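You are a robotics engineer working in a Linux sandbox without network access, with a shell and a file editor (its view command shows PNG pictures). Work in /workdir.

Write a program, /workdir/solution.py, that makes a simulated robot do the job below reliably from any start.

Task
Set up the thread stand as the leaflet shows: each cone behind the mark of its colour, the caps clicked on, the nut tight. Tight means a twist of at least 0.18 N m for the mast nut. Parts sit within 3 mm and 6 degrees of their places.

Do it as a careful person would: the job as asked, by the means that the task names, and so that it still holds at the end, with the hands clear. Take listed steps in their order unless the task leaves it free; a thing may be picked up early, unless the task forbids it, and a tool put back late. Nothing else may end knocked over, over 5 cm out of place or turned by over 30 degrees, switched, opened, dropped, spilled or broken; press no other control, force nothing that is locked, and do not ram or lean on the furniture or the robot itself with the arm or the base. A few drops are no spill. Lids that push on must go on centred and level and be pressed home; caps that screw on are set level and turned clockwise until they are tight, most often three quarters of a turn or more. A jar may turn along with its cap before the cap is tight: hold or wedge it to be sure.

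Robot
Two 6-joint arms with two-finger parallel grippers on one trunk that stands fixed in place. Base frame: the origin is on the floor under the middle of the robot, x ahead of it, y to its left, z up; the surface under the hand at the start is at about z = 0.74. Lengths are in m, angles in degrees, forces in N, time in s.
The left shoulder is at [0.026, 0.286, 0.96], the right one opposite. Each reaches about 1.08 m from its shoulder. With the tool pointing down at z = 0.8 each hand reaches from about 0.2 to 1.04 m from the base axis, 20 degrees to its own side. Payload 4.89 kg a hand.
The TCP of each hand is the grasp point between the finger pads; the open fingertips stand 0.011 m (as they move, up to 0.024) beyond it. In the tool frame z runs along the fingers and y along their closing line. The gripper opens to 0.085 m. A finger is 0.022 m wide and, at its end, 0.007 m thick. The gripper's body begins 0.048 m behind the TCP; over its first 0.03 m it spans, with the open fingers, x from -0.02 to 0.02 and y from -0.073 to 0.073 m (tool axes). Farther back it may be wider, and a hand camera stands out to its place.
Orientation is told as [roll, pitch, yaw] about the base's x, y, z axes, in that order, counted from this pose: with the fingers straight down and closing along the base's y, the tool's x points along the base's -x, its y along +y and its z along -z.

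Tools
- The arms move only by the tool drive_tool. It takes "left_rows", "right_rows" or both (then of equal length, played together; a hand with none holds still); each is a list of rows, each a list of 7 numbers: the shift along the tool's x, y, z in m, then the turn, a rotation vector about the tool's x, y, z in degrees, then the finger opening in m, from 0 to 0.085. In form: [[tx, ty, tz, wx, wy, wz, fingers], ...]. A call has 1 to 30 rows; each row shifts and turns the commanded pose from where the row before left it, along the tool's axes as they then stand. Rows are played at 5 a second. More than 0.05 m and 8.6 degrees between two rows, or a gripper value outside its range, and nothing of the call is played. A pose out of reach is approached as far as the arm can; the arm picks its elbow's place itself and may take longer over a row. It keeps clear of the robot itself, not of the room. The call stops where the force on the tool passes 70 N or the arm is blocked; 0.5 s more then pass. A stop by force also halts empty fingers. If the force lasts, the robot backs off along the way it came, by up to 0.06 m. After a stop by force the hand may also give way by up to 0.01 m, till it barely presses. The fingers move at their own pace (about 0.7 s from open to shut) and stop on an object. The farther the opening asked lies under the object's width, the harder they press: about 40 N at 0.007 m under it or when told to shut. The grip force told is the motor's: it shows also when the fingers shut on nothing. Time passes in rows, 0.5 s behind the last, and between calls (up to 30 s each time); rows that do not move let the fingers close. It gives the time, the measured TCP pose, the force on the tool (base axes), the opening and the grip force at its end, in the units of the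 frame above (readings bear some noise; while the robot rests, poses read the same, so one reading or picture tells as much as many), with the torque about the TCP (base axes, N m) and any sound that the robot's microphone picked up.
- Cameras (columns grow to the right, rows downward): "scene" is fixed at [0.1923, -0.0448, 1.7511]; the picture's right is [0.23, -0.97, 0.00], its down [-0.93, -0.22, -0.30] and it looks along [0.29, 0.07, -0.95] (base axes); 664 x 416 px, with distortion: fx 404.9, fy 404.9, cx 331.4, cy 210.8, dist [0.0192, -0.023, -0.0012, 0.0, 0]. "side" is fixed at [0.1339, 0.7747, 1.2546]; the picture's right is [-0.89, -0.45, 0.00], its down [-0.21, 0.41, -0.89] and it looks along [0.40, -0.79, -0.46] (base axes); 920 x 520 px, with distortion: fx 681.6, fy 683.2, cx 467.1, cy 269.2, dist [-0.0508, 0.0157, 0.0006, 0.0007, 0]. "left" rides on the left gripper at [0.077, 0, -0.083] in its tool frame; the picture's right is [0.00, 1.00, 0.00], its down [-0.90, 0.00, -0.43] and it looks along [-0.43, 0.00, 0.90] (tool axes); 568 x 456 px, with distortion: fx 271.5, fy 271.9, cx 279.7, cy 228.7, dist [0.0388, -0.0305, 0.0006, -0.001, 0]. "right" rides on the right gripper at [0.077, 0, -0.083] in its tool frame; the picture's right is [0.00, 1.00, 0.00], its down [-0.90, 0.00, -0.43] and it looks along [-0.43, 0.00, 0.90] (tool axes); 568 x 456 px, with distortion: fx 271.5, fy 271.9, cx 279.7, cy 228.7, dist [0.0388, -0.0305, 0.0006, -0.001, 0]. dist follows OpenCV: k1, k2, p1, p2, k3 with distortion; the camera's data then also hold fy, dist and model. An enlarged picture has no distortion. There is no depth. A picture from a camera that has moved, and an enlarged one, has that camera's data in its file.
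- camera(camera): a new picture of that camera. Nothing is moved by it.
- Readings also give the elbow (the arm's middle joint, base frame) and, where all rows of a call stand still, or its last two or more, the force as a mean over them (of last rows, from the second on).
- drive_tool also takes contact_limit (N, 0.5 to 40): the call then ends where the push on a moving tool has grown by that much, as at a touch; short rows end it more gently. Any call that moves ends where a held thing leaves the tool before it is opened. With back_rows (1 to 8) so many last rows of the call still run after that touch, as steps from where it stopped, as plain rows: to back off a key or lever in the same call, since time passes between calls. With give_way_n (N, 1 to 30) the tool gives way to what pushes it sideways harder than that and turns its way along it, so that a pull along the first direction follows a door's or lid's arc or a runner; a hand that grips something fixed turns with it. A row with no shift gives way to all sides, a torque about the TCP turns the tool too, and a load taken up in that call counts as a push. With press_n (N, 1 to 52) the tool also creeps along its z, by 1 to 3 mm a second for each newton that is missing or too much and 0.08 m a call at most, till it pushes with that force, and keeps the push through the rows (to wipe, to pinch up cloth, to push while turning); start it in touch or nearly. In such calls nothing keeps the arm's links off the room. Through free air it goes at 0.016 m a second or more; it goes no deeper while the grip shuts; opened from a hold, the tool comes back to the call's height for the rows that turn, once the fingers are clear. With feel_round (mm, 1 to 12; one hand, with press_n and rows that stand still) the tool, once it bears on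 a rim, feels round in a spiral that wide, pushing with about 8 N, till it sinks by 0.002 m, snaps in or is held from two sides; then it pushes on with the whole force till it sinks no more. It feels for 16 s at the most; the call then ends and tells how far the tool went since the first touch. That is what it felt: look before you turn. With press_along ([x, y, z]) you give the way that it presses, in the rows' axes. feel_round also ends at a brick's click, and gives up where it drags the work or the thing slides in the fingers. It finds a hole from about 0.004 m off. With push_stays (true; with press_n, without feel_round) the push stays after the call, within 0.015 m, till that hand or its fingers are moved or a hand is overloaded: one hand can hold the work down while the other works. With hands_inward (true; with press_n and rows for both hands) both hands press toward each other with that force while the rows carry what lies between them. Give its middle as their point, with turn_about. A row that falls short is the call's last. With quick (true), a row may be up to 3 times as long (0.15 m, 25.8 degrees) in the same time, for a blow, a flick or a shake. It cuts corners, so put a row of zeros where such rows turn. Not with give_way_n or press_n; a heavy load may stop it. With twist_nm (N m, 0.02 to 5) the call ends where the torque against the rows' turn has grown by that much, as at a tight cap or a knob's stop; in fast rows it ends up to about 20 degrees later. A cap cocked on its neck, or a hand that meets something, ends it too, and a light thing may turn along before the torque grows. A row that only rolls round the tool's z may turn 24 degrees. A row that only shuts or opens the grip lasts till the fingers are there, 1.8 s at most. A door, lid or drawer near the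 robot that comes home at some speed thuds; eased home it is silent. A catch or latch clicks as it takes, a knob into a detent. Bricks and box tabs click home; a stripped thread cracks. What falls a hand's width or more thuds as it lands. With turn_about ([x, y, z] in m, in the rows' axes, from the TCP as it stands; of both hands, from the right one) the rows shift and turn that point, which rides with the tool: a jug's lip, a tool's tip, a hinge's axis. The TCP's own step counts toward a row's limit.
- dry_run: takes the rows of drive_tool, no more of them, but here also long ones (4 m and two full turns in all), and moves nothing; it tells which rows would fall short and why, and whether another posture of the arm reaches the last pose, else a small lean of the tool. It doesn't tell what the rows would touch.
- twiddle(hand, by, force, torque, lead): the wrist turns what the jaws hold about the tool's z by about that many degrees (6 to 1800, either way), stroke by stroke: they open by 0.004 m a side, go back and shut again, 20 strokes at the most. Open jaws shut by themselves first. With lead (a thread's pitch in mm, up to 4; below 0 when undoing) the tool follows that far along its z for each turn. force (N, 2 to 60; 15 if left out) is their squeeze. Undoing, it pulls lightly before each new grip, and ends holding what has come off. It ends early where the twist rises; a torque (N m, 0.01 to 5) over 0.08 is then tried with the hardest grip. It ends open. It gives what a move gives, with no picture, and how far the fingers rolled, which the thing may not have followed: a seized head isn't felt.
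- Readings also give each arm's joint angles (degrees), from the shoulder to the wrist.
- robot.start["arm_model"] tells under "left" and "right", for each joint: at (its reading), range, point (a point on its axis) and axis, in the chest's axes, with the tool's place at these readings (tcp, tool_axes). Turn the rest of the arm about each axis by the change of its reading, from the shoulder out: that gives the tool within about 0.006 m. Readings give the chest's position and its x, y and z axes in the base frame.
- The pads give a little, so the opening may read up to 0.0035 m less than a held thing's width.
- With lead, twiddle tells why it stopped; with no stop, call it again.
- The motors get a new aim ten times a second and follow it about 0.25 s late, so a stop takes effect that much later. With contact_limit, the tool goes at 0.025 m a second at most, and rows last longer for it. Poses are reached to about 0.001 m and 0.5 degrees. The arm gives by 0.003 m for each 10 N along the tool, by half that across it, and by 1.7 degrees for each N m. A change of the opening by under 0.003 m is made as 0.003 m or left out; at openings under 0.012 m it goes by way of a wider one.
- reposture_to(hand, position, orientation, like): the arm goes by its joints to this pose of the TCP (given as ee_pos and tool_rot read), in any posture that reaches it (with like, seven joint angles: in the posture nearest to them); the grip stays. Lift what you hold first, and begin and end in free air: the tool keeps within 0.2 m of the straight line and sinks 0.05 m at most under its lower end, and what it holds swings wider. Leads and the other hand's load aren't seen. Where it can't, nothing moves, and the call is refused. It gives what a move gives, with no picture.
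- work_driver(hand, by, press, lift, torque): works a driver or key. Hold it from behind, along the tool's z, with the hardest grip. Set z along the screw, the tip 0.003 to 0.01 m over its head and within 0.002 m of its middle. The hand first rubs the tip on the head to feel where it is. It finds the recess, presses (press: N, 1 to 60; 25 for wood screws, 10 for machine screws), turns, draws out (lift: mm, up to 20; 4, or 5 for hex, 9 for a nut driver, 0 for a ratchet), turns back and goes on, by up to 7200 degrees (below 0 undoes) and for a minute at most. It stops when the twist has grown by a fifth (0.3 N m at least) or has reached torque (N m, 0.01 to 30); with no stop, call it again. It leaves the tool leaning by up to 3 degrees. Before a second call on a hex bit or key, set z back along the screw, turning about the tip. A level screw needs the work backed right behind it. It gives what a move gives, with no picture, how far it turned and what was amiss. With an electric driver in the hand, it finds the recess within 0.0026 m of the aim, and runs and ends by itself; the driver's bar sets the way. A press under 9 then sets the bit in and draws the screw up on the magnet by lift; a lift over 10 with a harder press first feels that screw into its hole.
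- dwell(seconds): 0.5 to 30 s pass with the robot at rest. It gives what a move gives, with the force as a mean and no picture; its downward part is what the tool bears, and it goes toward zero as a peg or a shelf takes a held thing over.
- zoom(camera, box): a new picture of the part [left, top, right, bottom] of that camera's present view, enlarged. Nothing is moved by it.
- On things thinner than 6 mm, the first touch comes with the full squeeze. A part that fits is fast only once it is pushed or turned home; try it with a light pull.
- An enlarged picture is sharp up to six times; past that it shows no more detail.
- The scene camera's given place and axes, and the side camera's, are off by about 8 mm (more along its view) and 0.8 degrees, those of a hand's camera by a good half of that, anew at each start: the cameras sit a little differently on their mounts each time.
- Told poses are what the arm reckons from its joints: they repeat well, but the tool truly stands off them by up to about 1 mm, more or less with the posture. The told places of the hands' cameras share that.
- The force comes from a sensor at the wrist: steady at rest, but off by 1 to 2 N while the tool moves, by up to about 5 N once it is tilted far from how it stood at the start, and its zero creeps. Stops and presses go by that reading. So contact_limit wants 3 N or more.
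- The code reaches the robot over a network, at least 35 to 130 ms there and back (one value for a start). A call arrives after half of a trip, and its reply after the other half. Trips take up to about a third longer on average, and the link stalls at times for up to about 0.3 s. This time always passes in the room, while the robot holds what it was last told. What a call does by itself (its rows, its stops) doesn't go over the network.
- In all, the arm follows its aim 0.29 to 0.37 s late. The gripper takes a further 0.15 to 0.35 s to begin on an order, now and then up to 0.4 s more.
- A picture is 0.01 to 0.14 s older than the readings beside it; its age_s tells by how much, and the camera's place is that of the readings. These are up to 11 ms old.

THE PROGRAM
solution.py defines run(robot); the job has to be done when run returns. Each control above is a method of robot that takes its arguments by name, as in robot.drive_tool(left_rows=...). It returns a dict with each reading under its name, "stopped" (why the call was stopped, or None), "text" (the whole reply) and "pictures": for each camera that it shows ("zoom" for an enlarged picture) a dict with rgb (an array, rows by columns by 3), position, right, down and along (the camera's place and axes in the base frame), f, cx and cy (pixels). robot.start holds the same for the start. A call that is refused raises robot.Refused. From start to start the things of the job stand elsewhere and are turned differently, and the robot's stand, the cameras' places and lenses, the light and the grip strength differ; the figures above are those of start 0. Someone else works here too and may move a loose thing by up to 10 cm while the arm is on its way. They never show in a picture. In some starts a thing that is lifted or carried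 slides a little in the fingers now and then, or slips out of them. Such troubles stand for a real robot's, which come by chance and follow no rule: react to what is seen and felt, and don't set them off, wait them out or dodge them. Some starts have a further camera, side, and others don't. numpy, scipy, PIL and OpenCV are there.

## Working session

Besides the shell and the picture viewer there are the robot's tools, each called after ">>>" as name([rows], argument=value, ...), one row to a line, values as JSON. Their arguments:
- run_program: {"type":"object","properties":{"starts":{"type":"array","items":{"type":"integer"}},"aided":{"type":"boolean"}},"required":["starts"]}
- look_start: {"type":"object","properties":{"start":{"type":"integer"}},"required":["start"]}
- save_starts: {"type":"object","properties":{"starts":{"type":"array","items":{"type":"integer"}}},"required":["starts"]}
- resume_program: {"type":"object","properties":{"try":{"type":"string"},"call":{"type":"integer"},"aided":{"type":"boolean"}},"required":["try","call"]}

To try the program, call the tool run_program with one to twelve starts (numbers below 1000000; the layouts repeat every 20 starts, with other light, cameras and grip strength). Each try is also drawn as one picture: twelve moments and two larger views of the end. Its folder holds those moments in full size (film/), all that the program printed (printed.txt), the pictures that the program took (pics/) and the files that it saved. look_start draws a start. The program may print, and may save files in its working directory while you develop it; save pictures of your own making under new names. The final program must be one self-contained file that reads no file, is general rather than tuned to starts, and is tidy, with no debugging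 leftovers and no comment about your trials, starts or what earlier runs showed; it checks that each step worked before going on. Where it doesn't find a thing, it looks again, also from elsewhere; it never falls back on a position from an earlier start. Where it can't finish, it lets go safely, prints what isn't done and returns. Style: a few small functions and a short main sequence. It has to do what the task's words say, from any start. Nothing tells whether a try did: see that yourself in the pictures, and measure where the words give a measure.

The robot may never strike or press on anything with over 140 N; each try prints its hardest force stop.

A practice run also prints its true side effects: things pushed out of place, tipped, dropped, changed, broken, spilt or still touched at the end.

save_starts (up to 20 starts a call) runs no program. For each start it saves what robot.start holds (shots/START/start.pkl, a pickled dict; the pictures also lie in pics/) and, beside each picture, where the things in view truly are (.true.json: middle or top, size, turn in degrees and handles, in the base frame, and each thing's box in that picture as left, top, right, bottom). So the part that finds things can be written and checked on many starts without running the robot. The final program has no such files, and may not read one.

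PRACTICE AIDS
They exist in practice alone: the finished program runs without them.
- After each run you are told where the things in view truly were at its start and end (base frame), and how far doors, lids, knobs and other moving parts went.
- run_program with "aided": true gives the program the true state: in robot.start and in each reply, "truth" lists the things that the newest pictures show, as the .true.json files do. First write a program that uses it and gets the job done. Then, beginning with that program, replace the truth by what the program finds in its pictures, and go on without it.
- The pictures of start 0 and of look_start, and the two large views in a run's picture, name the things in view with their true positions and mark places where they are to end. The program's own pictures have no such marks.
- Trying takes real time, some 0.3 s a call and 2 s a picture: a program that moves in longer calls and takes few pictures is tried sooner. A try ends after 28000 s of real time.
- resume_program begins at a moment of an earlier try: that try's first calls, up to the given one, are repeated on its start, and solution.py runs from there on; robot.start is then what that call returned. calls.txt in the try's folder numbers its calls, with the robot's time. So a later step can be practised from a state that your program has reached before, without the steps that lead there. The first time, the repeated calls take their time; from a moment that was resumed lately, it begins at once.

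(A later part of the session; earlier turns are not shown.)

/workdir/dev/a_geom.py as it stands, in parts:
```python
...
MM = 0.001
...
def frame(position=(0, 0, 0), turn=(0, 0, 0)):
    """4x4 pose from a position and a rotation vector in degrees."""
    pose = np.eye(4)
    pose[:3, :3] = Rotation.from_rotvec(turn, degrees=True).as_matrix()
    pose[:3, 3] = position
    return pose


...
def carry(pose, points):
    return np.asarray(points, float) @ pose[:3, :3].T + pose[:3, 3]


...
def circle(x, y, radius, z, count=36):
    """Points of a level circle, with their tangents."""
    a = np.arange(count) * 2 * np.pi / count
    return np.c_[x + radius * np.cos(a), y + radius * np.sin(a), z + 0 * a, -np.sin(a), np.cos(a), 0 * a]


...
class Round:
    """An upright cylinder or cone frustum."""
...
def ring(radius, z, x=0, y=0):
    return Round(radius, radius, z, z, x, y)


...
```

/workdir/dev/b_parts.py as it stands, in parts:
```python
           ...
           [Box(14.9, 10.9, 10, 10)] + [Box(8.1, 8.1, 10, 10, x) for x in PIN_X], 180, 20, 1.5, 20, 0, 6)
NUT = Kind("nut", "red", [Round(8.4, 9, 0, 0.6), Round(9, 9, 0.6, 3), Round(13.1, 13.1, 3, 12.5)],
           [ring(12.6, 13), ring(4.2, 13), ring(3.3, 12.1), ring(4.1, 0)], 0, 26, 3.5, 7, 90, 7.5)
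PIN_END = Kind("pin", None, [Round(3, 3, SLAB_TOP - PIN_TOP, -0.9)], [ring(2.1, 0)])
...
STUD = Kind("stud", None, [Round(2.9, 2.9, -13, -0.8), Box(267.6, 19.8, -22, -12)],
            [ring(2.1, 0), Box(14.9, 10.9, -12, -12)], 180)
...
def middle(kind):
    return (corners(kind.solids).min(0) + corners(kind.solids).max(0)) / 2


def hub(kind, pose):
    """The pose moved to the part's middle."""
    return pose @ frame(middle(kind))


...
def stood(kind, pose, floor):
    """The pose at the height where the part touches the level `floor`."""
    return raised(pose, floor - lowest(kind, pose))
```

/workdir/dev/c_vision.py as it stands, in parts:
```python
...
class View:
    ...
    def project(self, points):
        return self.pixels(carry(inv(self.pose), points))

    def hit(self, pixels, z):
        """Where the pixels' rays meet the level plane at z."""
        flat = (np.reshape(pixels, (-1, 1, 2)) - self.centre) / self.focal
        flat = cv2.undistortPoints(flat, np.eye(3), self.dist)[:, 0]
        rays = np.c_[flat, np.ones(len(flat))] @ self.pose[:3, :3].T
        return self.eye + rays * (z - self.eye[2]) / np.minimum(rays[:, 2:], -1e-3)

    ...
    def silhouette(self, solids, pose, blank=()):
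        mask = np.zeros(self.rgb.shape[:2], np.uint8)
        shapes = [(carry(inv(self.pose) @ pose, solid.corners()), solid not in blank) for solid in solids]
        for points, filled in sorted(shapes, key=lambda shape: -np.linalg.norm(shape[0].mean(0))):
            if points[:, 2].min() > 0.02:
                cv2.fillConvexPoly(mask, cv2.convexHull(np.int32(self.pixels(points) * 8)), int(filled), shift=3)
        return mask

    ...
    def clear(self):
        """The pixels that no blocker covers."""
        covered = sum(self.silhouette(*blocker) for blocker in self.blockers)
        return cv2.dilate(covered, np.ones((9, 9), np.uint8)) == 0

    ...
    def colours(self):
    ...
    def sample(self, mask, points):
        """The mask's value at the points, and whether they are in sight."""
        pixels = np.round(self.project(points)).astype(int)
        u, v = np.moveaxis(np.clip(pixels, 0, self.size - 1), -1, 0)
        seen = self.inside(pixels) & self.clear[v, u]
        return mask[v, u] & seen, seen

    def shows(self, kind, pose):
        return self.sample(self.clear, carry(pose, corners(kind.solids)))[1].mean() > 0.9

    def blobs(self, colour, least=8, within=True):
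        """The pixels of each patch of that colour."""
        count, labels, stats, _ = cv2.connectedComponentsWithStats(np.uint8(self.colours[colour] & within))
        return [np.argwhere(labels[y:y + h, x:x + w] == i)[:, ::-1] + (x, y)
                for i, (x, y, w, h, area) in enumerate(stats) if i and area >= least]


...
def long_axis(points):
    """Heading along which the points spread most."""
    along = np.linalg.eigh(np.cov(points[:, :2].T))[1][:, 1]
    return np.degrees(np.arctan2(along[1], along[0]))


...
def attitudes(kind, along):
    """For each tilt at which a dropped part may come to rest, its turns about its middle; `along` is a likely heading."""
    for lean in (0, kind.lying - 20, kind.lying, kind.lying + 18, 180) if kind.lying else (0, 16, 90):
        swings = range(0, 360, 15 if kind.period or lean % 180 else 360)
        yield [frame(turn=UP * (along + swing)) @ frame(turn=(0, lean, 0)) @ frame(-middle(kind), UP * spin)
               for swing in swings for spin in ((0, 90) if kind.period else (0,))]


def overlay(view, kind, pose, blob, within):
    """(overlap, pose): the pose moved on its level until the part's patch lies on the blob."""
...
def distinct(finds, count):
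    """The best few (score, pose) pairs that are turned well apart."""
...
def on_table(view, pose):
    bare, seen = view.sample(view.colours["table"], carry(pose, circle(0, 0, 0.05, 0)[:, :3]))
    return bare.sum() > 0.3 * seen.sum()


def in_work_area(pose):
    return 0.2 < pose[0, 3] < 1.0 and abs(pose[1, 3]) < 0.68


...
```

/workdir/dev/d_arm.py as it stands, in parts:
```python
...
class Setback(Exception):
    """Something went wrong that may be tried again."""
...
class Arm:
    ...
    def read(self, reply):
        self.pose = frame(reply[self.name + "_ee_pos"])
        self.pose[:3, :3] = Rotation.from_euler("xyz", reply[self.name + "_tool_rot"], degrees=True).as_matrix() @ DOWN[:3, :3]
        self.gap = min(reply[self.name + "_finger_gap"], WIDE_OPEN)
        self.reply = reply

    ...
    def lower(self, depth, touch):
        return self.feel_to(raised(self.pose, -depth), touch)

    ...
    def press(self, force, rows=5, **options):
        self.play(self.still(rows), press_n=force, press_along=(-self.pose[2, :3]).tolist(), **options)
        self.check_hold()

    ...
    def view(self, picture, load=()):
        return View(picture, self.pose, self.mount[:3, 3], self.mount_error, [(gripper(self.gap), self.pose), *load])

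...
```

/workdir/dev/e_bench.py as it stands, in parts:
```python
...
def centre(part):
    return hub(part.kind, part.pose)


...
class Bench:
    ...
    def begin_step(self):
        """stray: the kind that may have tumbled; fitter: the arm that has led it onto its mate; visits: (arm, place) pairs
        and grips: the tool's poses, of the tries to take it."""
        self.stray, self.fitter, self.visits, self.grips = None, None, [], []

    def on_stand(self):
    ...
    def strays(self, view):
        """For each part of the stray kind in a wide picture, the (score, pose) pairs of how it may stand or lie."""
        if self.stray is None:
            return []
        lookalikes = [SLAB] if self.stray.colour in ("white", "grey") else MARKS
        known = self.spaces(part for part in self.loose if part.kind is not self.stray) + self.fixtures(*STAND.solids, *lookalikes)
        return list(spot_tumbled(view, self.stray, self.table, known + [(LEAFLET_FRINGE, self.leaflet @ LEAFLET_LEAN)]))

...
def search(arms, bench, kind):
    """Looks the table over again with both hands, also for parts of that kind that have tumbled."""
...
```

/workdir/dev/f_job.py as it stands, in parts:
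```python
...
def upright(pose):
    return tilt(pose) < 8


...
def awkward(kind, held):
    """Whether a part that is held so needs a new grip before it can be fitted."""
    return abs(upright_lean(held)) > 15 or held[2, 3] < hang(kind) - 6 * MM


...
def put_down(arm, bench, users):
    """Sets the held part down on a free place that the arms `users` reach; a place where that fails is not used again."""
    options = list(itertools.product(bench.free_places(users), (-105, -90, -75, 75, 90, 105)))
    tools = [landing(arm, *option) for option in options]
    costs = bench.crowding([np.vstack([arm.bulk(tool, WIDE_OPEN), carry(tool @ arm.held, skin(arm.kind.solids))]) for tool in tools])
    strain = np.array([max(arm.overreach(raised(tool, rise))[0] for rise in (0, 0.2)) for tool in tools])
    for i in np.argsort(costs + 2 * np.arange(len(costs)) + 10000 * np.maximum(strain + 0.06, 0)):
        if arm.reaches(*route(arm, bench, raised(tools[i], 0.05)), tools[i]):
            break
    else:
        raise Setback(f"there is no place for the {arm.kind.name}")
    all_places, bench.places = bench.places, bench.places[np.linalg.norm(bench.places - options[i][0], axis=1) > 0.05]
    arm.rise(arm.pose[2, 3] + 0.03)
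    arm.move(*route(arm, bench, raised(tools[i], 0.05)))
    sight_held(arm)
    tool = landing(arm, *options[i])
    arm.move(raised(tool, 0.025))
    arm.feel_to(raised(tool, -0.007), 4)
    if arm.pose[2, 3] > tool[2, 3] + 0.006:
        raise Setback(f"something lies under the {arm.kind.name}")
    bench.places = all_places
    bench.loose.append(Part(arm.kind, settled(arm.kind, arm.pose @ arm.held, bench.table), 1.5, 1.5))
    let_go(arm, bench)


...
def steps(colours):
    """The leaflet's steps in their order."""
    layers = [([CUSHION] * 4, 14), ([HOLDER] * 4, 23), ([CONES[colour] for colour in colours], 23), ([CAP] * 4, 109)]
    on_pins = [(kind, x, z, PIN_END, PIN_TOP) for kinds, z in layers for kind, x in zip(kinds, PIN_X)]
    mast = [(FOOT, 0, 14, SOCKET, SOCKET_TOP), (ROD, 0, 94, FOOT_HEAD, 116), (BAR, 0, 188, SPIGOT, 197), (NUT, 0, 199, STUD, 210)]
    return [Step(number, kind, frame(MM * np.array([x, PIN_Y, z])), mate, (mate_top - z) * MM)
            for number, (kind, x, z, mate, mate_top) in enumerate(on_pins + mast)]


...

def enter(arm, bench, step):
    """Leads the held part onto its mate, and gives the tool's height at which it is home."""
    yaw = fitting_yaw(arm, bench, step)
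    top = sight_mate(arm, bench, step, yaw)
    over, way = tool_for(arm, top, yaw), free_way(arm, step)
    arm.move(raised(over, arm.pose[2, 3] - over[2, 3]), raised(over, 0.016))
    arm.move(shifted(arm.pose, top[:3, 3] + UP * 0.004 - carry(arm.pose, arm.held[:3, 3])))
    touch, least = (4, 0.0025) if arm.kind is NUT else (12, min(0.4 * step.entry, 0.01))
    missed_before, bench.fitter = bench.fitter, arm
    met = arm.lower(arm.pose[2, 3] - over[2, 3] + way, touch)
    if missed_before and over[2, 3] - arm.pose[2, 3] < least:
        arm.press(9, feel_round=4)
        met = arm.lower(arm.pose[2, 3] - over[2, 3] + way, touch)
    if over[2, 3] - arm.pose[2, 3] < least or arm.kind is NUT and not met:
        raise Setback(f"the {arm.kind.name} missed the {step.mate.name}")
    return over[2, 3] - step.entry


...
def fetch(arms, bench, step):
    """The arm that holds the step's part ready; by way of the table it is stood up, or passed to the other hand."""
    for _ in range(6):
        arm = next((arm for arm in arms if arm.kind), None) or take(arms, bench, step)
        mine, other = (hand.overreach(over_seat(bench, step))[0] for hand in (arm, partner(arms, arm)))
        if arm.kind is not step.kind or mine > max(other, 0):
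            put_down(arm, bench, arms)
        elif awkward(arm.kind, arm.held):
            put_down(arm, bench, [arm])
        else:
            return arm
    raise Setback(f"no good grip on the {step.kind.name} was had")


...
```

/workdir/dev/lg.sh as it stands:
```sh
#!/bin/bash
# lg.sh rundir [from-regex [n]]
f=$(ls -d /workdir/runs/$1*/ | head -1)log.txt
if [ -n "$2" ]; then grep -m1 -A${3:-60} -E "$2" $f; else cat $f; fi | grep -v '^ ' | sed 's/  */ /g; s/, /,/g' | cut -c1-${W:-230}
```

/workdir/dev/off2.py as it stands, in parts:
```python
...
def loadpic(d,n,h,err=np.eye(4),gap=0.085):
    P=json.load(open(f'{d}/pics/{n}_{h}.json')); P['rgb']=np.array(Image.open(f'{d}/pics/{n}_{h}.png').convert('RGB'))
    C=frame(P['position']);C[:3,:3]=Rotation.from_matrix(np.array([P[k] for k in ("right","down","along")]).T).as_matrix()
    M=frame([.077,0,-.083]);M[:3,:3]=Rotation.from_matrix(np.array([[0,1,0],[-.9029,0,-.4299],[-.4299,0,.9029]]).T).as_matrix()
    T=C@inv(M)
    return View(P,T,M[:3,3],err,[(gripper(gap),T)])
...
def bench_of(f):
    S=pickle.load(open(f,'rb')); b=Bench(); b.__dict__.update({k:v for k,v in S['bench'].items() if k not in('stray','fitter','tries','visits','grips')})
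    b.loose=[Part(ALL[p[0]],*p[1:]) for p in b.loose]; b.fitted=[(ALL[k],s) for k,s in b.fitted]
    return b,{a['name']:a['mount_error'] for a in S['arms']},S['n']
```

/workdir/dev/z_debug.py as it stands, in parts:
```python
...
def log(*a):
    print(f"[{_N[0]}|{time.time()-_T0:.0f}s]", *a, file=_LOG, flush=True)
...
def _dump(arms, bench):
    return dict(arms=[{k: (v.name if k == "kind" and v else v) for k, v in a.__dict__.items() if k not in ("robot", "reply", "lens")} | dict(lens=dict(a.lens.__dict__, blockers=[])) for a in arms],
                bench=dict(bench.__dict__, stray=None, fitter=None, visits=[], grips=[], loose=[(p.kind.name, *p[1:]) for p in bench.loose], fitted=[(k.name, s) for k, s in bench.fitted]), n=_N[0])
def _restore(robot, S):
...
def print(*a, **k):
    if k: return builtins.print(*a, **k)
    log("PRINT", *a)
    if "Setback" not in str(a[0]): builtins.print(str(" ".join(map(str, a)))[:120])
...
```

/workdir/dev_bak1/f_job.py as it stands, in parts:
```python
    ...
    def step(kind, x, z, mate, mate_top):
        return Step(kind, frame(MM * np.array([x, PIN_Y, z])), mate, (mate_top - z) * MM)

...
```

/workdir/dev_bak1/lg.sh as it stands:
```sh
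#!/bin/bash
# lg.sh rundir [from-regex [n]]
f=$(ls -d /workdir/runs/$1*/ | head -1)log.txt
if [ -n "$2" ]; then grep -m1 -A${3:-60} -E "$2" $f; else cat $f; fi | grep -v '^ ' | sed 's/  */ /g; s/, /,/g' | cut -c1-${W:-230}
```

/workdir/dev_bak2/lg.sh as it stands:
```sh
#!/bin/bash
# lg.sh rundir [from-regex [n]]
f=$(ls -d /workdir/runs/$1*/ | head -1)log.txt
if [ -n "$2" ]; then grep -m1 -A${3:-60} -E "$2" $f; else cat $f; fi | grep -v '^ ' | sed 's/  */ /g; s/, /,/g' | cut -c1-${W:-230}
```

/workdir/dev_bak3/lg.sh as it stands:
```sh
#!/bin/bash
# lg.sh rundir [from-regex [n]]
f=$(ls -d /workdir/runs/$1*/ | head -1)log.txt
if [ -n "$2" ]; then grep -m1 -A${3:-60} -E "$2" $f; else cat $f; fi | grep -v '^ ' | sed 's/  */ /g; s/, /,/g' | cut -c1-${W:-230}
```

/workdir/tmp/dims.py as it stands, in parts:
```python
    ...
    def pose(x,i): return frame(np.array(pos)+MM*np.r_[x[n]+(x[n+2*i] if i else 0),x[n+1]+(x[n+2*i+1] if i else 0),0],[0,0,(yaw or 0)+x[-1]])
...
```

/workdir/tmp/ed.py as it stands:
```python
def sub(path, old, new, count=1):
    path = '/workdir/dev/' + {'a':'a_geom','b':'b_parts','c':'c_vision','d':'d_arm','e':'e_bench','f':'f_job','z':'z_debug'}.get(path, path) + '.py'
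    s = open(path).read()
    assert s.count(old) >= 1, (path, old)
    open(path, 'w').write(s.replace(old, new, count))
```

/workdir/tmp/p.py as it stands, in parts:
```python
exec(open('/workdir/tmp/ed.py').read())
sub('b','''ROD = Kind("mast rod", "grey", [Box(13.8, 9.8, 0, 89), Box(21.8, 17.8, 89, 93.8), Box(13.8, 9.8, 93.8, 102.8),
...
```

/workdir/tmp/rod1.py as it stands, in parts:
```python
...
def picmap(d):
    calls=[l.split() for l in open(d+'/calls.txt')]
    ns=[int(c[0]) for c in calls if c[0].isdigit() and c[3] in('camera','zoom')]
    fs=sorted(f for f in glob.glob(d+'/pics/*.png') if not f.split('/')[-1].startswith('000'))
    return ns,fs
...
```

```bash
cd /workdir; cat tmp/nut3.py; echo ------; cat tmp/nut2.py; echo -----; cat tmp/ed.py; cat dev/off2.py; cat tmp/rod1.py | head -30; W=220 dev/lg.sh 032_start75 'STEP 19' 20
```

```text
exec(open('/workdir/tmp/rod1.py').read().split("if __name__")[0])
def mk(boss,H,r=13.1): return Kind("nut","red",[Round(8.4,9,0,0.6),Round(9,9,0.6,boss),Round(r-.6,r,boss,boss+.6),Round(r,r,boss+.6,H-0.5)],[ring(r-.5,H),ring(4.2,H),ring(3.3,H-.9),ring(4.1,0),ring(3.2,.9)],0,26,3.5,7,90,7.5)
def zoomview(d,n,m,h,S,gap):
    f=m[n]; P=json.load(open(f[:-4]+'.json')); P['rgb']=np.array(Image.open(f).convert('RGB'))
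    L=[l for l in open(d+'/log.txt') if ' drive '+h[0] in l and int(l[1:].split('|')[0])<n][-1]
    pos,rot=[eval(x) for x in re.findall(r'\[[-0-9., e]+\]',L.split(' t ')[1])[:2]]
    T=frame(pos); T[:3,:3]=Rotation.from_euler('xyz',rot,degrees=True).as_matrix()@DOWN[:3,:3]
    a=[a for a in S['arms'] if a['name']==h][0]
    return View(P,T,a['mount'][:3,3],a['mount_error'],[(gripper(gap),T)])
if __name__=='__main__':
 for d in sorted(glob.glob('/workdir/runs/032_*')):
    L=open(d+'/log.txt').read(); L=L[L.index('STEP 19'):]; h=re.search(r'> pick (\w+)',L).group(1)
    S=pickle.load(open(d+'/state19.pkl','rb')); ns,fs=picmap(d); m=dict(zip(ns,fs)); out=[]
    for n,xyz in re.findall(r'\[(\d+)\|\d+s\] measured nut \d+ hub \[(.*?)\]',L)[:2]:
        v=zoomview(d,int(n),m,h,S,0.038); x,y,_=np.array(xyz.split(),float)*MM; z=S['bench']['table']; K=mk(4,15); sd=(2,2,.7,.1,.1,.01)
        o=fit(v,NUT,frame([x,y,z]),sd); u=fit(v,K,frame([x,y,z]),sd); w=fit(v,K,frame([x,y,z+.015],(180,0,0)),(2,2,1,1,1,2))
        out.append(f"old {o[1]:.2f} dz{(o[0][2,3]-z)*1e3:4.1f} new {u[1]:.2f} dz{(u[0][2,3]-z)*1e3:4.1f} flipped {w[1]:.2f}")
    print(d[-2:],' | '.join(out))
------
exec(open('/workdir/tmp/nut1.py').read().split("if __name__=='__main__'")[0])
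from scipy.optimize import minimize
def mk(boss,H,r=13.1): return Kind("nut","red",[Round(8.4,9,0,0.6),Round(9,9,0.6,boss),Round(r-.6,r,boss,boss+.6),Round(r,r,boss+.6,H-0.5)],[ring(r-.5,H),ring(4.2,H),ring(3.3,H-.9),ring(4.1,0),ring(3.2,.9)],0,26,3.5,7,90,7.5)
down=[zv(n) for n in (616,619,585,622,579)]
ups=[n for n in ns if n<544][-2:]; up=[zv(n) for n in ups]
for boss in (3,4,4.5,5):
  for H in (13,14,14.5,15,16):
    K=mk(boss,H); sd=(1,1,.05,.05,.05,.01)
    a=[fit(v,K,frame([.7963,-.241,b.table+H*MM],(180,0,0)),sd) for v in down]
    u=[fit(v,K,frame([.7963,-.241,b.table]),sd)[1] for v in down]
    print(boss,H,'down',np.round([s for _,s in a],2),'spread',np.round(np.ptp([p[:2,3] for p,_ in a],0)*1000,1),'as up',np.round(u,2))
-----
def sub(path, old, new, count=1):
    path = '/workdir/dev/' + {'a':'a_geom','b':'b_parts','c':'c_vision','d':'d_arm','e':'e_bench','f':'f_job','z':'z_debug'}.get(path, path) + '.py'
    s = open(path).read()
    assert s.count(old) >= 1, (path, old)
    open(path, 'w').write(s.replace(old, new, count))
exec(open('/workdir/dev/off.py').read())
import sys
def loadpic(d,n,h,err=np.eye(4),gap=0.085):
    P=json.load(open(f'{d}/pics/{n}_{h}.json')); P['rgb']=np.array(Image.open(f'{d}/pics/{n}_{h}.png').convert('RGB'))
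    C=frame(P['position']);C[:3,:3]=Rotation.from_matrix(np.array([P[k] for k in ("right","down","along")]).T).as_matrix()
    M=frame([.077,0,-.083]);M[:3,:3]=Rotation.from_matrix(np.array([[0,1,0],[-.9029,0,-.4299],[-.4299,0,.9029]]).T).as_matrix()
    T=C@inv(M)
    return View(P,T,M[:3,3],err,[(gripper(gap),T)])
import sys,re
def bench_of(f):
    S=pickle.load(open(f,'rb')); b=Bench(); b.__dict__.update({k:v for k,v in S['bench'].items() if k not in('stray','fitter','tries','visits','grips')})
    b.loose=[Part(ALL[p[0]],*p[1:]) for p in b.loose]; b.fitted=[(ALL[k],s) for k,s in b.fitted]
    return b,{a['name']:a['mount_error'] for a in S['arms']},S['n']
exec(open('/workdir/dev/off2.py').read())
import glob
def picmap(d):
    calls=[l.split() for l in open(d+'/calls.txt')]
    ns=[int(c[0]) for c in calls if c[0].isdigit() and c[3] in('camera','zoom')]
    fs=sorted(f for f in glob.glob(d+'/pics/*.png') if not f.split('/')[-1].startswith('000'))
    return ns,fs
def rodviews(s, run='030'):
    d=f'/workdir/runs/{run}_start{s}'; L=open(d+'/log.txt').read()
    seg=L[L.index('DROP mast rod'):]
    n0=int(re.search(r'\[(\d+)\|\d+s\] DROP mast rod',L).group(1))
    m=re.search(r"\[(\d+)\|\d+s\] measured mast rod \d+ hub .*?TRUE \{'name': 'mast rod', 'centre': \[(.*?)\].*?'yaw': (.*?),",seg)
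    n1=int(m.group(1)); c=np.array(eval(m.group(2))); yaw=float(m.group(3))
    b,errs,_=bench_of(d+'/state17_1.pkl'); ns,fs=picmap(d); assert len(ns)==len(fs),(len(ns),len(fs))
    out=[]
    for n,f in zip(ns,fs):
        k,h=f.split('/')[-1][:-4].split('_')[:2]
        if n0<n<n1 and h in errs: out.append((n,loadpic(d,k,h,errs[h])))
    return b,c,yaw,out
if __name__=='__main__':
  rows=[]
  for s in (41,43,45,50,54,56):
    b,c,yaw,vs=rodviews(s); row=[]
    for n,v in vs:
        u=v.project(c[None])[0]
        if v.inside(u[None],45)[0] and v.sample(v.clear,c[None])[1][0]:
            x,y=np.int32(u); R=75
            im=np.pad(v.rgb,((R,R),(R,R),(0,0)))[y:y+2*R,x:x+2*R]; g=np.pad(v.colours['grey'],R)[y:y+2*R,x:x+2*R]; t=np.pad(v.colours['table'],R)[y:y+2*R,x:x+2*R]
            mk=np.zeros_like(im); mk[t]=(60,60,60); mk[g]=(255,255,255)
            row.append(np.hstack([im,mk]))
[534|1212s] ==== STEP 19 nut try 0 loose: nut77,-18 rac66,-34
[534|1212s] > take nut
[534|1212s] > pick right nut nut
[535|1214s] drive r 16 t 793.1 [0.7736,-0.1785,0.9999] [0.3,-0.1,0.2] F [0.1,0.4,0.5] gap 0.0851 0.0 Tq [-0.05,0.04,0.03] 
[535|1214s] off goal [0.9 0.7 0.2] [ 0.3 -0.1 0.2]
[537|1216s] fit nut share 0.79 (770.5,-179.7,740.7|[-0. -0. 0.]) d (-1.0,-0.2,0.5|[-0. -0. 0.])
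[537|1216s] measured nut 1 hub [ 770.5 -179.7 747. ] tilt 0.0 head 120.5 
[538|1217s] grip [0.2 0. 0.04] crowd 15 0.7s
[539|1218s] drive r 9 t 797.2 [0.7699,-0.1799,0.7932] [-0.1,0.3,0.2] F [0.3,0.6,0.5] gap 0.0381 0.1 Tq [-0.09,0.07,0.03] 
[540|1219s] fit nut share 0.84 (770.6,-180.0,742.3|[ 0. -0. 0.]) d (0.2,-0.2,1.5|[ 0. -0. 0.])
[540|1219s] measured nut 1 hub [ 770.6 -180. 748.5] tilt 0.0 head -178.4 
[541|1220s] drive r 3 t 798.6 [0.7708,-0.1798,0.7847] [0.0,-0.4,0.2] F [0.5,0.2,0.7] gap 0.0381 0.1 Tq [-0.05,0.1,0.02] 
[541|1220s] off goal [ 0.2 0.2 -0.1] [ 0. -0.4 0. ]
[542|1220s] drive r 1 {'contact_limit': 5} t 799.8 [0.771,-0.1796,0.7702] [-0.1,0.3,0.2] F [0.4,-0.3,1.0] gap 0.0381 0.0 Tq [0.05,0.08,0.03] 
[543|1221s] drive r 1 t 801.0 [0.771,-0.1795,0.7702] [-0.1,0.3,0.2] F [0.4,-0.1,0.9] gap 0.0269 35.3 Tq [0.01,0.1,0.03] 
[543|1221s] > enter right nut
[544|1223s] drive r 21 t 803.7 [0.7122,-0.1596,1.0001] [0.2,-0.4,-25.2] F [0.7,0.0,0.7] gap 0.0196 0.1 Tq [0.0,0.14,0.01] STOP heard: thud / stopped in row 11 (right hand): the held thing left the tool; the commanded pos
[544|1223s] SETBACK the nut left the fingers
[544|1223s] PRINT Setback: the nut left the fingers
[545|1225s] drive l 3 t 805.8 [0.4179,0.4786,1.0988] [-0.2,-0.1,0.0] F [-0.3,-0.6,-0.2] gap 0.0851 0.0 Tq [0.07,-0.05,0.0] 
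[545|1225s] off goal [-0.7 0.2 -0.8] [-0. 0.1 -0. ]
```

```bash
cd /workdir; for d in runs/032_*; do L=$d/log.txt; echo $d; awk '/STEP 19/{f=1} f' $L | grep -A3 '> seated' | grep 'fit nut' | cut -c1-140 | head -2;  awk '/STEP 19/{f=1} f' $L | grep -E "fit stud|contact_limit': 4" | cut -c1-150 | head -2; done; W=200 dev/lg.sh 032_start75 'STEP 19 nut try 1' 1
```

```text
runs/032_start72
[538|1647s] fit nut share 0.73 (691.1,-31.8,938.9|[-0.1 -0.5 76.6]) d (0.7,0.2,-0.3|[-0.4 -0.3  0. ])
[467|1044s] fit stud share 0.89 (692.1,-31.3,950.1|[ 0.1  0.1 76.5]) d (1.5,-0.6,-0.1|[ 0.1  0.1 -0.1])
[470|1053s]    drive r 1 {'contact_limit': 4} t 744.9 [0.6927, -0.0311, 0.9719] [0.4, -0.3, 76.7] F [0.1, -0.5, 1.0] gap 0.0265 37.5 Tq [0.07, 0.02, 0
runs/032_start73
[696|1674s] fit nut share 0.79 (679.9,12.4,938.6|[ -0.2  -0.4 -88.4]) d (0.1,0.0,-0.4|[ 0.1 -0.4 -0. ])
[623|1233s] fit stud share 0.83 (679.0,12.1,950.0|[ -0.3   0.1 -87.8]) d (0.4,-0.9,-0.0|[-0.2 -0.1  0.6])
[626|1240s]    drive r 1 {'contact_limit': 4} t 992.5 [0.6793, 0.012, 0.9724] [0.0, -0.3, -88.2] F [0.2, 0.5, 1.9] gap 0.0264 41.3 Tq [-0.04, 0.04, -0
runs/032_start74
[553|1606s] fit nut share 0.84 (582.4,10.0,938.5|[  0.1  -0.2 -87.4]) d (0.1,-0.2,-0.7|[ 0.2 -0.  -0. ])
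[457|1040s]    drive r 1 {'contact_limit': 4} t 747.6 [0.4469, -0.3301, 0.7705] [-0.2, 20.1, -104.9] F [0.8, -0.5, 0.9] gap 0.0265 28.7 Tq [0.02, 0.1,
[472|1059s] fit stud share 0.94 (582.7,9.8,950.4|[  0.3   0.1 -87.1]) d (0.3,0.2,0.2|[0.2 0.2 0.3])
runs/032_start75
[629|1337s] fit stud share 0.96 (586.0,-80.9,950.6|[  0.2  -0.7 -77.4]) d (0.5,0.5,0.1|[ 0.5 -0.4 -0.2])
[632|1342s]    drive r 1 {'contact_limit': 4} t 942.6 [0.5863, -0.0804, 0.9682] [-0.1, -0.4, -77.6] F [0.6, 0.4, 0.7] gap 0.0269 35.4 Tq [-0.05, 0.1, 
runs/032_start76
[524|1488s] fit nut share 0.89 (534.4,-81.7,941.1|[  0.4   0.3 -89.6]) d (0.4,-0.3,1.6|[ 0.   0.4 -0. ])
[452|977s] fit stud share 0.96 (534.7,-81.4,951.2|[  0.5  -0.  -90.2]) d (0.1,0.1,0.6|[ 0.3  0.3 -0.6])
[455|986s]    drive r 1 {'contact_limit': 4} t 720.5 [0.5351, -0.0815, 0.9724] [-0.2, -0.1, -89.4] F [0.1, 0.0, 0.8] gap 0.0265 27.2 Tq [-0.06, 0.04, 
runs/032_start77
[716|1953s] fit nut share 0.76 (530.0,-129.1,937.6|[  0.2  -0.  -89.9]) d (-0.7,0.4,-1.6|[0.2 0.1 0. ])
[640|1229s] fit stud share 0.87 (529.5,-130.1,950.1|[ -0.6   0.4 -90. ]) d (0.2,-0.1,-0.1|[-0.6 -0.1 -0.1])
[643|1236s]    drive r 1 {'contact_limit': 4} t 1025.8 [0.5301, -0.1305, 0.9727] [0.0, 0.3, -90.2] F [0.2, 0.4, 1.9] gap 0.0268 19.3 Tq [-0.09, 0.05, 
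runs/032_start78
[530|1532s] fit nut share 0.81 (637.7,62.4,941.0|[ -0.1   0.2 -90.8]) d (0.5,-0.8,1.8|[-0.2  0.1 -0. ])
[456|982s] fit stud share 0.96 (638.9,63.2,950.4|[  0.5  -1.  -91.2]) d (-0.3,0.4,0.3|[ 0.9 -0.3 -0.4])
[459|990s]    drive r 1 {'contact_limit': 4} t 712.2 [0.6397, 0.0624, 0.9731] [-0.1, 0.4, -90.9] F [0.4, -0.3, 1.5] gap 0.0264 22.6 Tq [0.04, 0.07, 0.
runs/032_start79
[636|1687s] fit nut share 0.81 (482.6,-39.0,940.5|[  0.1   0.1 -95. ]) d (0.0,-0.9,1.0|[ 0.   0.1 -0. ])
[551|1139s] fit stud share 0.97 (484.1,-39.1,951.1|[ -0.3  -0.1 -95.4]) d (0.0,0.6,0.6|[-0.1 -0.2 -0.4])
[554|1148s]    drive r 1 {'contact_limit': 4} t 836.8 [0.4845, -0.0386, 0.9736] [0.0, 0.2, -95.1] F [0.1, -1.0, 1.2] gap 0.0258 26.9 Tq [0.15, 0.09, 0
runs/032_start86
[666|1597s] fit nut share 0.9 (472.9,-73.2,941.4|[  0.3   0.1 -86.7]) d (0.6,-0.8,1.6|[ 0.1  0.3 -0. ])
[594|1141s] fit stud share 0.74 (473.1,-72.3,950.7|[ -0.    0.1 -86.6]) d (-0.3,-0.6,-0.1|[-0.1  0.   0.1])
[597|1148s]    drive r 1 {'contact_limit': 4} t 878.8 [0.4733, -0.0724, 0.9721] [0.2, 0.0, -86.6] F [-0.4, -1.1, 1.6] gap 0.0268 36.0 Tq [0.08, -0.07,
runs/032_start89
[705|1774s] fit nut share 0.82 (630.6,-143.6,940.3|[  0.1   0.1 -82.1]) d (0.3,0.1,1.4|[ 0.   0.2 -0. ])
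[618|1223s]    drive r 1 {'contact_limit': 4} t 998.9 [0.4051, -0.2219, 0.7712] [0.1, 20.0, -105.1] F [1.4, -1.7, 1.4] gap 0.0264 42.8 Tq [0.18, 0.22,
[633|1243s] fit stud share 0.89 (629.9,-143.1,949.4|[ -0.4  -0.2 -82.3]) d (-0.2,-0.6,-0.5|[-0.2 -0.4 -0.2])
[546|1225s] ==== STEP 19 nut try 1 loose: rac66,-34
[546|1225s] > search nut
```

```bash
cd /workdir; cat > tmp/p1.py <<'EOF'
exec(open('/workdir/tmp/ed.py').read())
sub('b','''[Round(8.4, 9, 0, 0.6), Round(9, 9, 0.6, 3), Round(13.1, 13.1, 3, 12.5)],
           [ring(12.6, 13), ring(4.2, 13), ring(3.3, 12.1), ring(4.1, 0)], 0, 26, 3.5, 7, 90, 7.5)''',
'''[Round(8.4, 9, 0, 0.6), Round(9, 9, 0.6, 4), Round(12.5, 13.1, 4, 4.6), Round(13.1, 13.1, 4.6, 14.5)],
           [ring(12.6, 15), ring(4.2, 15), ring(3.3, 14.1), ring(4.1, 0), ring(3.2, 0.9)], 0, 26, 4.5, 7, 90, 9)''')
sub('f','(NUT, 0, 199, STUD, 210)','(NUT, 0, 198, STUD, 210)')
sub('f','''    missed_before, bench.fitter = bench.fitter, arm
    met = arm.lower(arm.pose[2, 3] - over[2, 3] + way, touch)
    if missed_before and over[2, 3] - arm.pose[2, 3] < least:
        arm.press(9, feel_round=4)
        met = arm.lower(arm.pose[2, 3] - over[2, 3] + way, touch)
    if over[2, 3] - arm.pose[2, 3] < least or arm.kind is NUT and not met:
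        raise Setback(f"the {arm.kind.name} missed the {step.mate.name}")
    return over[2, 3] - step.entry
''','''    bench.fitter = arm
    depth = sink(arm, over, way, touch)
    if depth < least and bench.misses:
        arm.press(9, feel_round=4)
        depth = sink(arm, over, way, touch)
    if depth < least:
        bench.misses += 1
        raise Setback(f"the {arm.kind.name} missed the {step.mate.name}")
    if arm.kind is NUT and depth > way - MM:
        arm.held = hub(NUT, arm.held) @ frame(turn=(0, 180, 0)) @ frame(-middle(NUT))
        raise Setback("the nut meets no thread, so it must be upside down")
    return over[2, 3] - step.entry
''')
sub('f','''def enter(arm, bench, step):''','''def sink(arm, over, way, touch):
    """Feels down to `way` below the pose `over`, and gives how far below it the tool got."""
    arm.lower(arm.pose[2, 3] - over[2, 3] + way, touch)
    return over[2, 3] - arm.pose[2, 3]


def enter(arm, bench, step):''')
sub('f','''        elif awkward(arm.kind, arm.held):
            put_down''','''        elif awkward(arm.kind, arm.held) or bench.misses > 2:
            put_down''')
sub('f','''    all_places, bench.places = bench.places, bench.places[np.linalg.norm(bench.places - options[i][0], axis=1) > 0.05]
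''','''    all_places, bench.places = bench.places, bench.places[np.linalg.norm(bench.places - options[i][0], axis=1) > 0.05]
    bench.fitter, bench.misses = None, 0
''')
sub('e','''        """stray: the kind that may have tumbled; fitter: the arm that has led it onto its mate; visits: (arm, place) pairs
        and grips: the tool's poses, of the tries to take it."""
        self.stray, self.fitter, self.visits, self.grips = None, None, [], []
''','''        self.stray = None  # the kind that may have tumbled
        self.fitter = None  # the arm that has led the step's part to its mate
        self.misses = 0  # how often the part has missed its mate in this grip
        self.visits, self.grips = [], []  # the tries to take the part: (arm, place) pairs and the tool's poses
''')
sub('z','stray=None, fitter=None,','stray=None, fitter=None, misses=0,')
EOF
python3 tmp/p1.py; cat dev/off.py; grep -n "leant\|lean" runs/032_start77/printed.txt | head; W=200 dev/lg.sh 032_start77 'SETBACK the mast rod left' 70 | grep -v drive
```

```text
import glob,json,pickle,time,os
exec(''.join(open(f'/workdir/dev/{f}.py').read() for f in('a_geom','b_parts','c_vision','d_arm','e_bench','f_job')))
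from PIL import Image
np.set_printoptions(precision=2,suppress=True,linewidth=200)
ALL={k.name:k for k in [*LOOSE_KINDS,FOOT,ROD,STAND,OPEN_PADS,PIN_END,SOCKET,FOOT_HEAD,SPIGOT,STUD]}
def pp(p): return f"({p[0,3]*1000:.1f},{p[1,3]*1000:.1f},{p[2,3]*1000:.1f}|{np.round(turn_of(p),1)})"
def truth(i):
    T={}
    for f in glob.glob(f'/workdir/shots/{i%20}/pics/*.true.json'):
        for t in json.load(open(f))['things']: T[(t['name'],tuple(t['centre']))]=t
    return list(T.values())
def load(f,h,err=np.eye(4)):
    P,L=pickle.load(open(f,'rb'))
    T=frame(L[h+'_ee_pos']);T[:3,:3]=Rotation.from_euler('xyz',L[h+'_tool_rot'],degrees=True).as_matrix()@np.diag([-1.,1,-1])
    return View(P,T,np.array([.077,0,-.083]),err,[(gripper(L[h+'_finger_gap']),T)])
def loadfit(f):
    "views, kind, guess, spread, pose, share"
    D,k,*rest=pickle.load(open(f,'rb'));V=[]
    for d in D:
        v=View.__new__(View);v.__dict__.update(d);v.tool=d['blockers'][0][1];v.blockers=[(gripper(d['gap']),v.tool)]+[(ALL[n].solids,q) for n,q in d['blockers'][1:]];V.append(v)
    oth=[(ALL[n].solids,q) for n,q in rest[4]] if len(rest)>4 else []
    return (V[-1],ALL.get(k),*rest[:4],oth)
def draw(v,kind,pose,im=None,col=(255,0,255),others=()):
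    im=v.rgb.copy() if im is None else im
    E=visible_edges(v,kind,pose,others)
    for u in v.project(carry(pose,E[:,:3])): cv2.circle(im,tuple(int(a*16) for a in u),12,col,-1,cv2.LINE_AA,4)
    return im
[461|930s] SETBACK the mast rod left the fingers
[461|930s] PRINT Setback: the mast rod left the fingers
[463|932s] ==== STEP 17 mast rod try 1 loose: gui33,1 rac55,-39 nut67,-30
[463|932s] > search mast rod
[465|934s] off goal [-0.7 -0.1 -0.2] [-0.1 -0.2 -0.2]
[468|937s] off goal [ 0.9 -0. -0.6] [-0.2 0.2 0. ]
[470|939s] off goal [-0.8 -0.1 -0.2] [ 0.4 -0.1 0. ]
[472|942s] off goal [-0.2 -0.3 1.6] [-0.1 0.2 0.1]
[474|943s] off goal [1.1 0.6 0. ] [-0.2 0.2 0.1]
[477|954s] off goal [ 1.2 -0.6 1.1] [ 0.1 -0.4 0.1]
[480|957s] off goal [ 0.1 0.7 -0.7] [-0. 0.2 0.1]
[484|961s] off goal [0.8 0.3 1. ] [-0.1 -0. 0.1]
[486|963s] off goal [-0.2 0.7 -1. ] [-0.1 -0.1 0.1]
[490|972s] off goal [ 0.3 0.2 -0.7] [ 0.1 -0.1 0.1]
[490|972s] > take mast rod
[490|972s] > pick left mast rod mast rod
[491|974s] SETBACK the left arm was held up
[491|974s] PRINT Setback: the left arm was held up
[493|975s] ==== STEP 17 mast rod try 2 loose: mas78,58L rac55,-39 mas55,-45L nut67,-30 gui33,1
[493|975s] > search mast rod
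[495|977s] off goal [-0.3 -1. 0.4] [0.3 0. 0.1]
[496|978s] off goal [0.2 0.8 0.5] [-0.1 -0. 0.1]
[500|982s] off goal [-0.6 0.1 0.7] [-0.1 -0.1 -0.2]
[502|984s] off goal [ 2.1 -0.9 -0.6] [ 0.2 -0.2 0.4]
[507|997s] off goal [ 0.9 0. -2. ] [-0.2 0.1 -0.1]
[510|1000s] off goal [ 0.1 -0.4 -1.1] [-0.2 0.2 0.1]
[512|1001s] off goal [-0.3 -0.7 -0.5] [ 0.3 -0. -0.4]
[514|1004s] off goal [-0.7 0. -0.1] [-0.1 0. 0. ]
[516|1005s] off goal [ 0.2 -1.1 -0.4] [-0.1 0. 0. ]
[519|1014s] off goal [ 1.5 0.3 -0.7] [-0.1 0. 0. ]
[519|1014s] > take mast rod
[519|1014s] > pick right mast rod mast rod
```

```bash
cd /workdir; cat > tmp/ont.py <<'EOF'
exec(open('/workdir/tmp/rod1.py').read().split("if __name__")[0])
from multiprocessing import Pool
REC=[]
def spot_tumbled(view, kind, floor, known):
    covered = sum(view.silhouette(*thing) for thing in known)
    within = view.clear & (cv2.dilate(covered, np.ones((3, 3), np.uint8)) == 0)
    for blob in view.blobs(kind.colour, 30, within):
        spots = view.hit(blob, floor + 0.01)
        place = frame([*spots.mean(0)[:2], floor])
        if in_work_area(place) and on_table(view, place) and 0.2 < len(blob) / max(view.silhouette(kind.solids, place).sum(), 1) < 6:
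            groups = [[overlay(view, kind, stood(kind, pose, floor), blob, within) for pose in poses] for poses in attitudes(kind, long_axis(spots))]
            likely = sorted((found for group in groups for found in distinct(group, 4)), key=lambda found: -found[0])
            if likely[0][0] > 0.45 and view.shows(kind, likely[0][1]):
                pose=likely[0][1]; free=within&(cv2.dilate(view.silhouette(kind.solids,pose),np.ones((5,5),np.uint8))==0); o=[]
                for r in (0.04,0.06,0.08):
                    pts=carry(frame([*hub(kind,pose)[:2,3],floor]),circle(0,0,r,0)[:,:3])
                    bare=view.sample(view.colours['table']&free,pts)[0]; seen=view.sample(free,pts)[0]
                    o.append(f"{bare.sum()}/{seen.sum()}={bare.sum()/max(seen.sum(),1):.2f}")
                REC.append((hub(kind,pose)[:2,3],likely[0][0],o)); yield likely
def job(a):
    d,n0,n1,st,name,real=a
    b,errs,_=bench_of(f'{d}/{st}.pkl'); ns,fs=picmap(d); b.stray=ALL[name]; out=[]
    for n,f in zip(ns,fs):
        k,h=f.split('/')[-1][:-4].split('_')[:2]
        if n0<n<=n1 and h in errs:
            REC.clear(); b.strays(loadpic(d,k,h,errs[h]))
            for xy,s,o in REC:
                ok=any(np.linalg.norm(xy-r)<0.035 for r in real) or any(p.kind is b.stray and np.linalg.norm(centre(p)[:2,3]-xy)<0.03 for p in b.loose if upright(p.pose))
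                out.append(f"{'real' if ok else 'FAKE'} {d[-11:]} {n} {name} {np.round(xy,2)} s{s:.2f} {' '.join(o)}")
    return out
J=[]
for d in sorted(glob.glob('/workdir/runs/03[0-2]_start*')):
    L=open(d+'/log.txt').read()
    for m in re.finditer(r'\[(\d+)\|\d+s\] ==== STEP (\d+) (.*?) try 1 .*\n.*> search.*\n(?s:.*?)\[(\d+)\|\d+s\] > take',L):
        rest=L[m.end():]; rest=rest[:rest.find('try 0')] if 'try 0' in rest else rest
        real=[np.array(x.split(),float)[:2]*MM for x in re.findall(r'measured '+m.group(3)+r' \d+ hub \[(.*?)\]',rest)]
        J.append((d,int(m.group(1)),int(m.group(4)),f'state{int(m.group(2)):02d}_1',m.group(3),real))
print(len(J))
with Pool(os.cpu_count()) as P: R=[l for o in P.map(job,J,1) for l in o]
open('/workdir/tmp/ont.txt','w').write('\n'.join(R)+'\n')
EOF
nproc; time timeout 570 python3 tmp/ont.py; grep -c real tmp/ont.txt; grep FAKE tmp/ont.txt | head -50
```

```text
2
55
407
FAKE 030_start41 293 mast rod [ 0.32 -0.61] s0.59 32/32=1.00 33/33=1.00 35/35=1.00
FAKE 030_start43 131 cap [ 0.41 -0.38] s0.81 26/30=0.87 23/26=0.88 22/24=0.92
FAKE 030_start43 135 cap [ 0.41 -0.39] s0.91 36/36=1.00 30/33=0.91 29/32=0.91
FAKE 030_start43 293 mast rod [ 0.43 -0.51] s0.84 28/28=1.00 31/31=1.00 31/31=1.00
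FAKE 030_start45 127 cap [0.56 0.31] s0.51 11/15=0.73 24/24=1.00 25/25=1.00
FAKE 030_start45 397 guide bar [0.34 0.05] s0.66 27/27=1.00 29/30=0.97 27/28=0.96
FAKE 030_start50 164 cap [ 0.48 -0.25] s0.89 36/36=1.00 21/24=0.88 17/18=0.94
FAKE 030_start50 166 cap [ 0.48 -0.25] s0.90 36/36=1.00 27/30=0.90 25/29=0.86
FAKE 030_start50 170 cap [ 0.48 -0.25] s0.92 36/36=1.00 27/30=0.90 25/28=0.89
FAKE 030_start50 172 cap [ 0.47 -0.25] s0.93 36/36=1.00 20/21=0.95 16/16=1.00
FAKE 030_start50 176 cap [ 0.48 -0.25] s0.92 36/36=1.00 21/23=0.91 18/19=0.95
FAKE 030_start50 178 cap [ 0.48 -0.25] s0.96 36/36=1.00 27/30=0.90 25/29=0.86
FAKE 030_start50 319 mast rod [ 0.3  -0.14] s0.53 24/24=1.00 23/26=0.88 26/29=0.90
FAKE 030_start50 319 mast rod [ 0.29 -0.29] s0.56 16/16=1.00 28/28=1.00 26/26=1.00
FAKE 030_start50 400 guide bar [ 0.33 -0.17] s0.62 27/28=0.96 30/30=1.00 21/22=0.95
FAKE 030_start54 65 cushion [0.41 0.22] s0.93 36/36=1.00 36/36=1.00 31/31=1.00
FAKE 030_start54 73 cushion [0.41 0.22] s0.96 36/36=1.00 34/34=1.00 32/32=1.00
FAKE 030_start54 86 cushion [0.41 0.22] s0.97 36/36=1.00 34/34=1.00 31/31=1.00
FAKE 030_start54 132 cap [ 0.42 -0.23] s0.82 24/27=0.89 23/24=0.96 20/22=0.91
FAKE 030_start54 134 cap [ 0.42 -0.23] s0.84 32/36=0.89 32/36=0.89 34/36=0.94
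FAKE 030_start54 138 cap [ 0.42 -0.24] s0.94 34/36=0.94 33/36=0.92 34/36=0.94
FAKE 030_start54 138 cap [ 0.93 -0.57] s0.66 15/17=0.88 14/14=1.00 12/12=1.00
FAKE 030_start54 140 cap [ 0.42 -0.24] s0.92 23/25=0.92 21/23=0.91 19/21=0.90
FAKE 030_start54 144 cap [ 0.42 -0.23] s0.86 24/27=0.89 23/24=0.96 21/23=0.91
FAKE 030_start54 146 cap [ 0.42 -0.24] s0.89 33/36=0.92 32/36=0.89 34/36=0.94
FAKE 030_start54 262 mast rod [ 0.54 -0.01] s0.55 14/14=1.00 16/17=0.94 17/17=1.00
FAKE 030_start54 275 mast rod [ 0.54 -0.03] s0.71 15/15=1.00 16/16=1.00 15/16=0.94
FAKE 030_start56 368 mast rod [0.3  0.14] s0.54 24/31=0.77 20/28=0.71 16/26=0.62
FAKE 030_start56 380 mast rod [ 0.29 -0.66] s0.58 30/30=1.00 34/34=1.00 35/35=1.00
FAKE 031_start68 143 holder [0.6  0.37] s0.87 32/36=0.89 32/36=0.89 33/36=0.92
FAKE 031_start68 145 holder [0.6  0.37] s0.85 34/36=0.94 32/36=0.89 34/36=0.94
FAKE 031_start68 149 holder [0.6  0.37] s0.92 27/31=0.87 32/36=0.89 30/33=0.91
FAKE 031_start68 161 holder [0.6  0.37] s0.89 27/31=0.87 32/36=0.89 30/33=0.91
FAKE 031_start71 216 holder [0.31 0.4 ] s0.61 19/20=0.95 18/18=1.00 16/16=1.00
FAKE 031_start71 228 holder [0.32 0.39] s0.83 19/19=1.00 16/16=1.00 15/15=1.00
FAKE 032_start77 467 mast rod [0.3  0.01] s0.52 19/19=1.00 24/26=0.92 28/30=0.93
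FAKE 032_start77 467 mast rod [0.82 0.57] s0.63 22/31=0.71 22/25=0.88 21/24=0.88
FAKE 032_start77 473 mast rod [0.84 0.58] s0.72 14/14=1.00 17/17=1.00 19/19=1.00
FAKE 032_start86 112 cushion [ 0.23 -0.11] s0.51 17/30=0.57 21/27=0.78 16/20=0.80
FAKE 032_start89 148 holder [0.63 0.26] s0.88 34/34=1.00 32/32=1.00 28/28=1.00
FAKE 032_start89 150 holder [0.63 0.26] s0.81 36/36=1.00 36/36=1.00 36/36=1.00
FAKE 032_start89 154 holder [0.63 0.26] s0.93 36/36=1.00 36/36=1.00 36/36=1.00
FAKE 032_start89 156 holder [0.63 0.26] s0.94 32/32=1.00 36/36=1.00 32/32=1.00
FAKE 032_start89 167 holder [0.63 0.26] s0.90 36/36=1.00 36/36=1.00 36/36=1.00
FAKE 032_start89 169 holder [0.63 0.26] s0.96 31/31=1.00 33/33=1.00 30/30=1.00
real	2m5.932s
user	4m0.099s
sys	0m2.541s
```

```bash
cd /workdir; cat > tmp/ont2.py <<'EOF'
exec(open('/workdir/tmp/rod1.py').read().split("if __name__")[0])
rows=[]
for d,st,n,xy in (('032_start77','17',473,(.84,.58)),('032_start77','17',467,(.82,.57)),('030_start54','12',138,(.93,-.57))):
    d='/workdir/runs/'+d; b,errs,_=bench_of(f'{d}/state{st}_1.pkl'); ns,fs=picmap(d); f=dict(zip(ns,fs))[n]; k,h=f.split('/')[-1][:-4].split('_')[:2]
    v=loadpic(d,k,h,errs[h]); im=v.rgb.copy(); mk=np.zeros_like(im); mk[v.colours['table']]=(90,90,90); mk[v.colours['grey']]=(255,255,255)
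    for u in v.project(circle(*xy,0.06,b.table)[:,:3]): cv2.circle(im,tuple(map(int,u)),1,(255,0,255),-1); cv2.circle(mk,tuple(map(int,u)),1,(255,0,255),-1)
    rows.append(np.vstack([im,mk]))
Image.fromarray(np.hstack(rows)).resize((1420,760)).save('/workdir/tmp/m.jpg',quality=85)
EOF
python3 tmp/ont2.py; grep real tmp/ont.txt | awk '{print $(NF-1)}' | cut -d= -f2 | sort | head -12 | tr '\n' ' '
```

```text
0.22 0.52 0.53 0.53 0.56 0.57 0.58 0.59 0.60 0.63 0.63 0.63 
```

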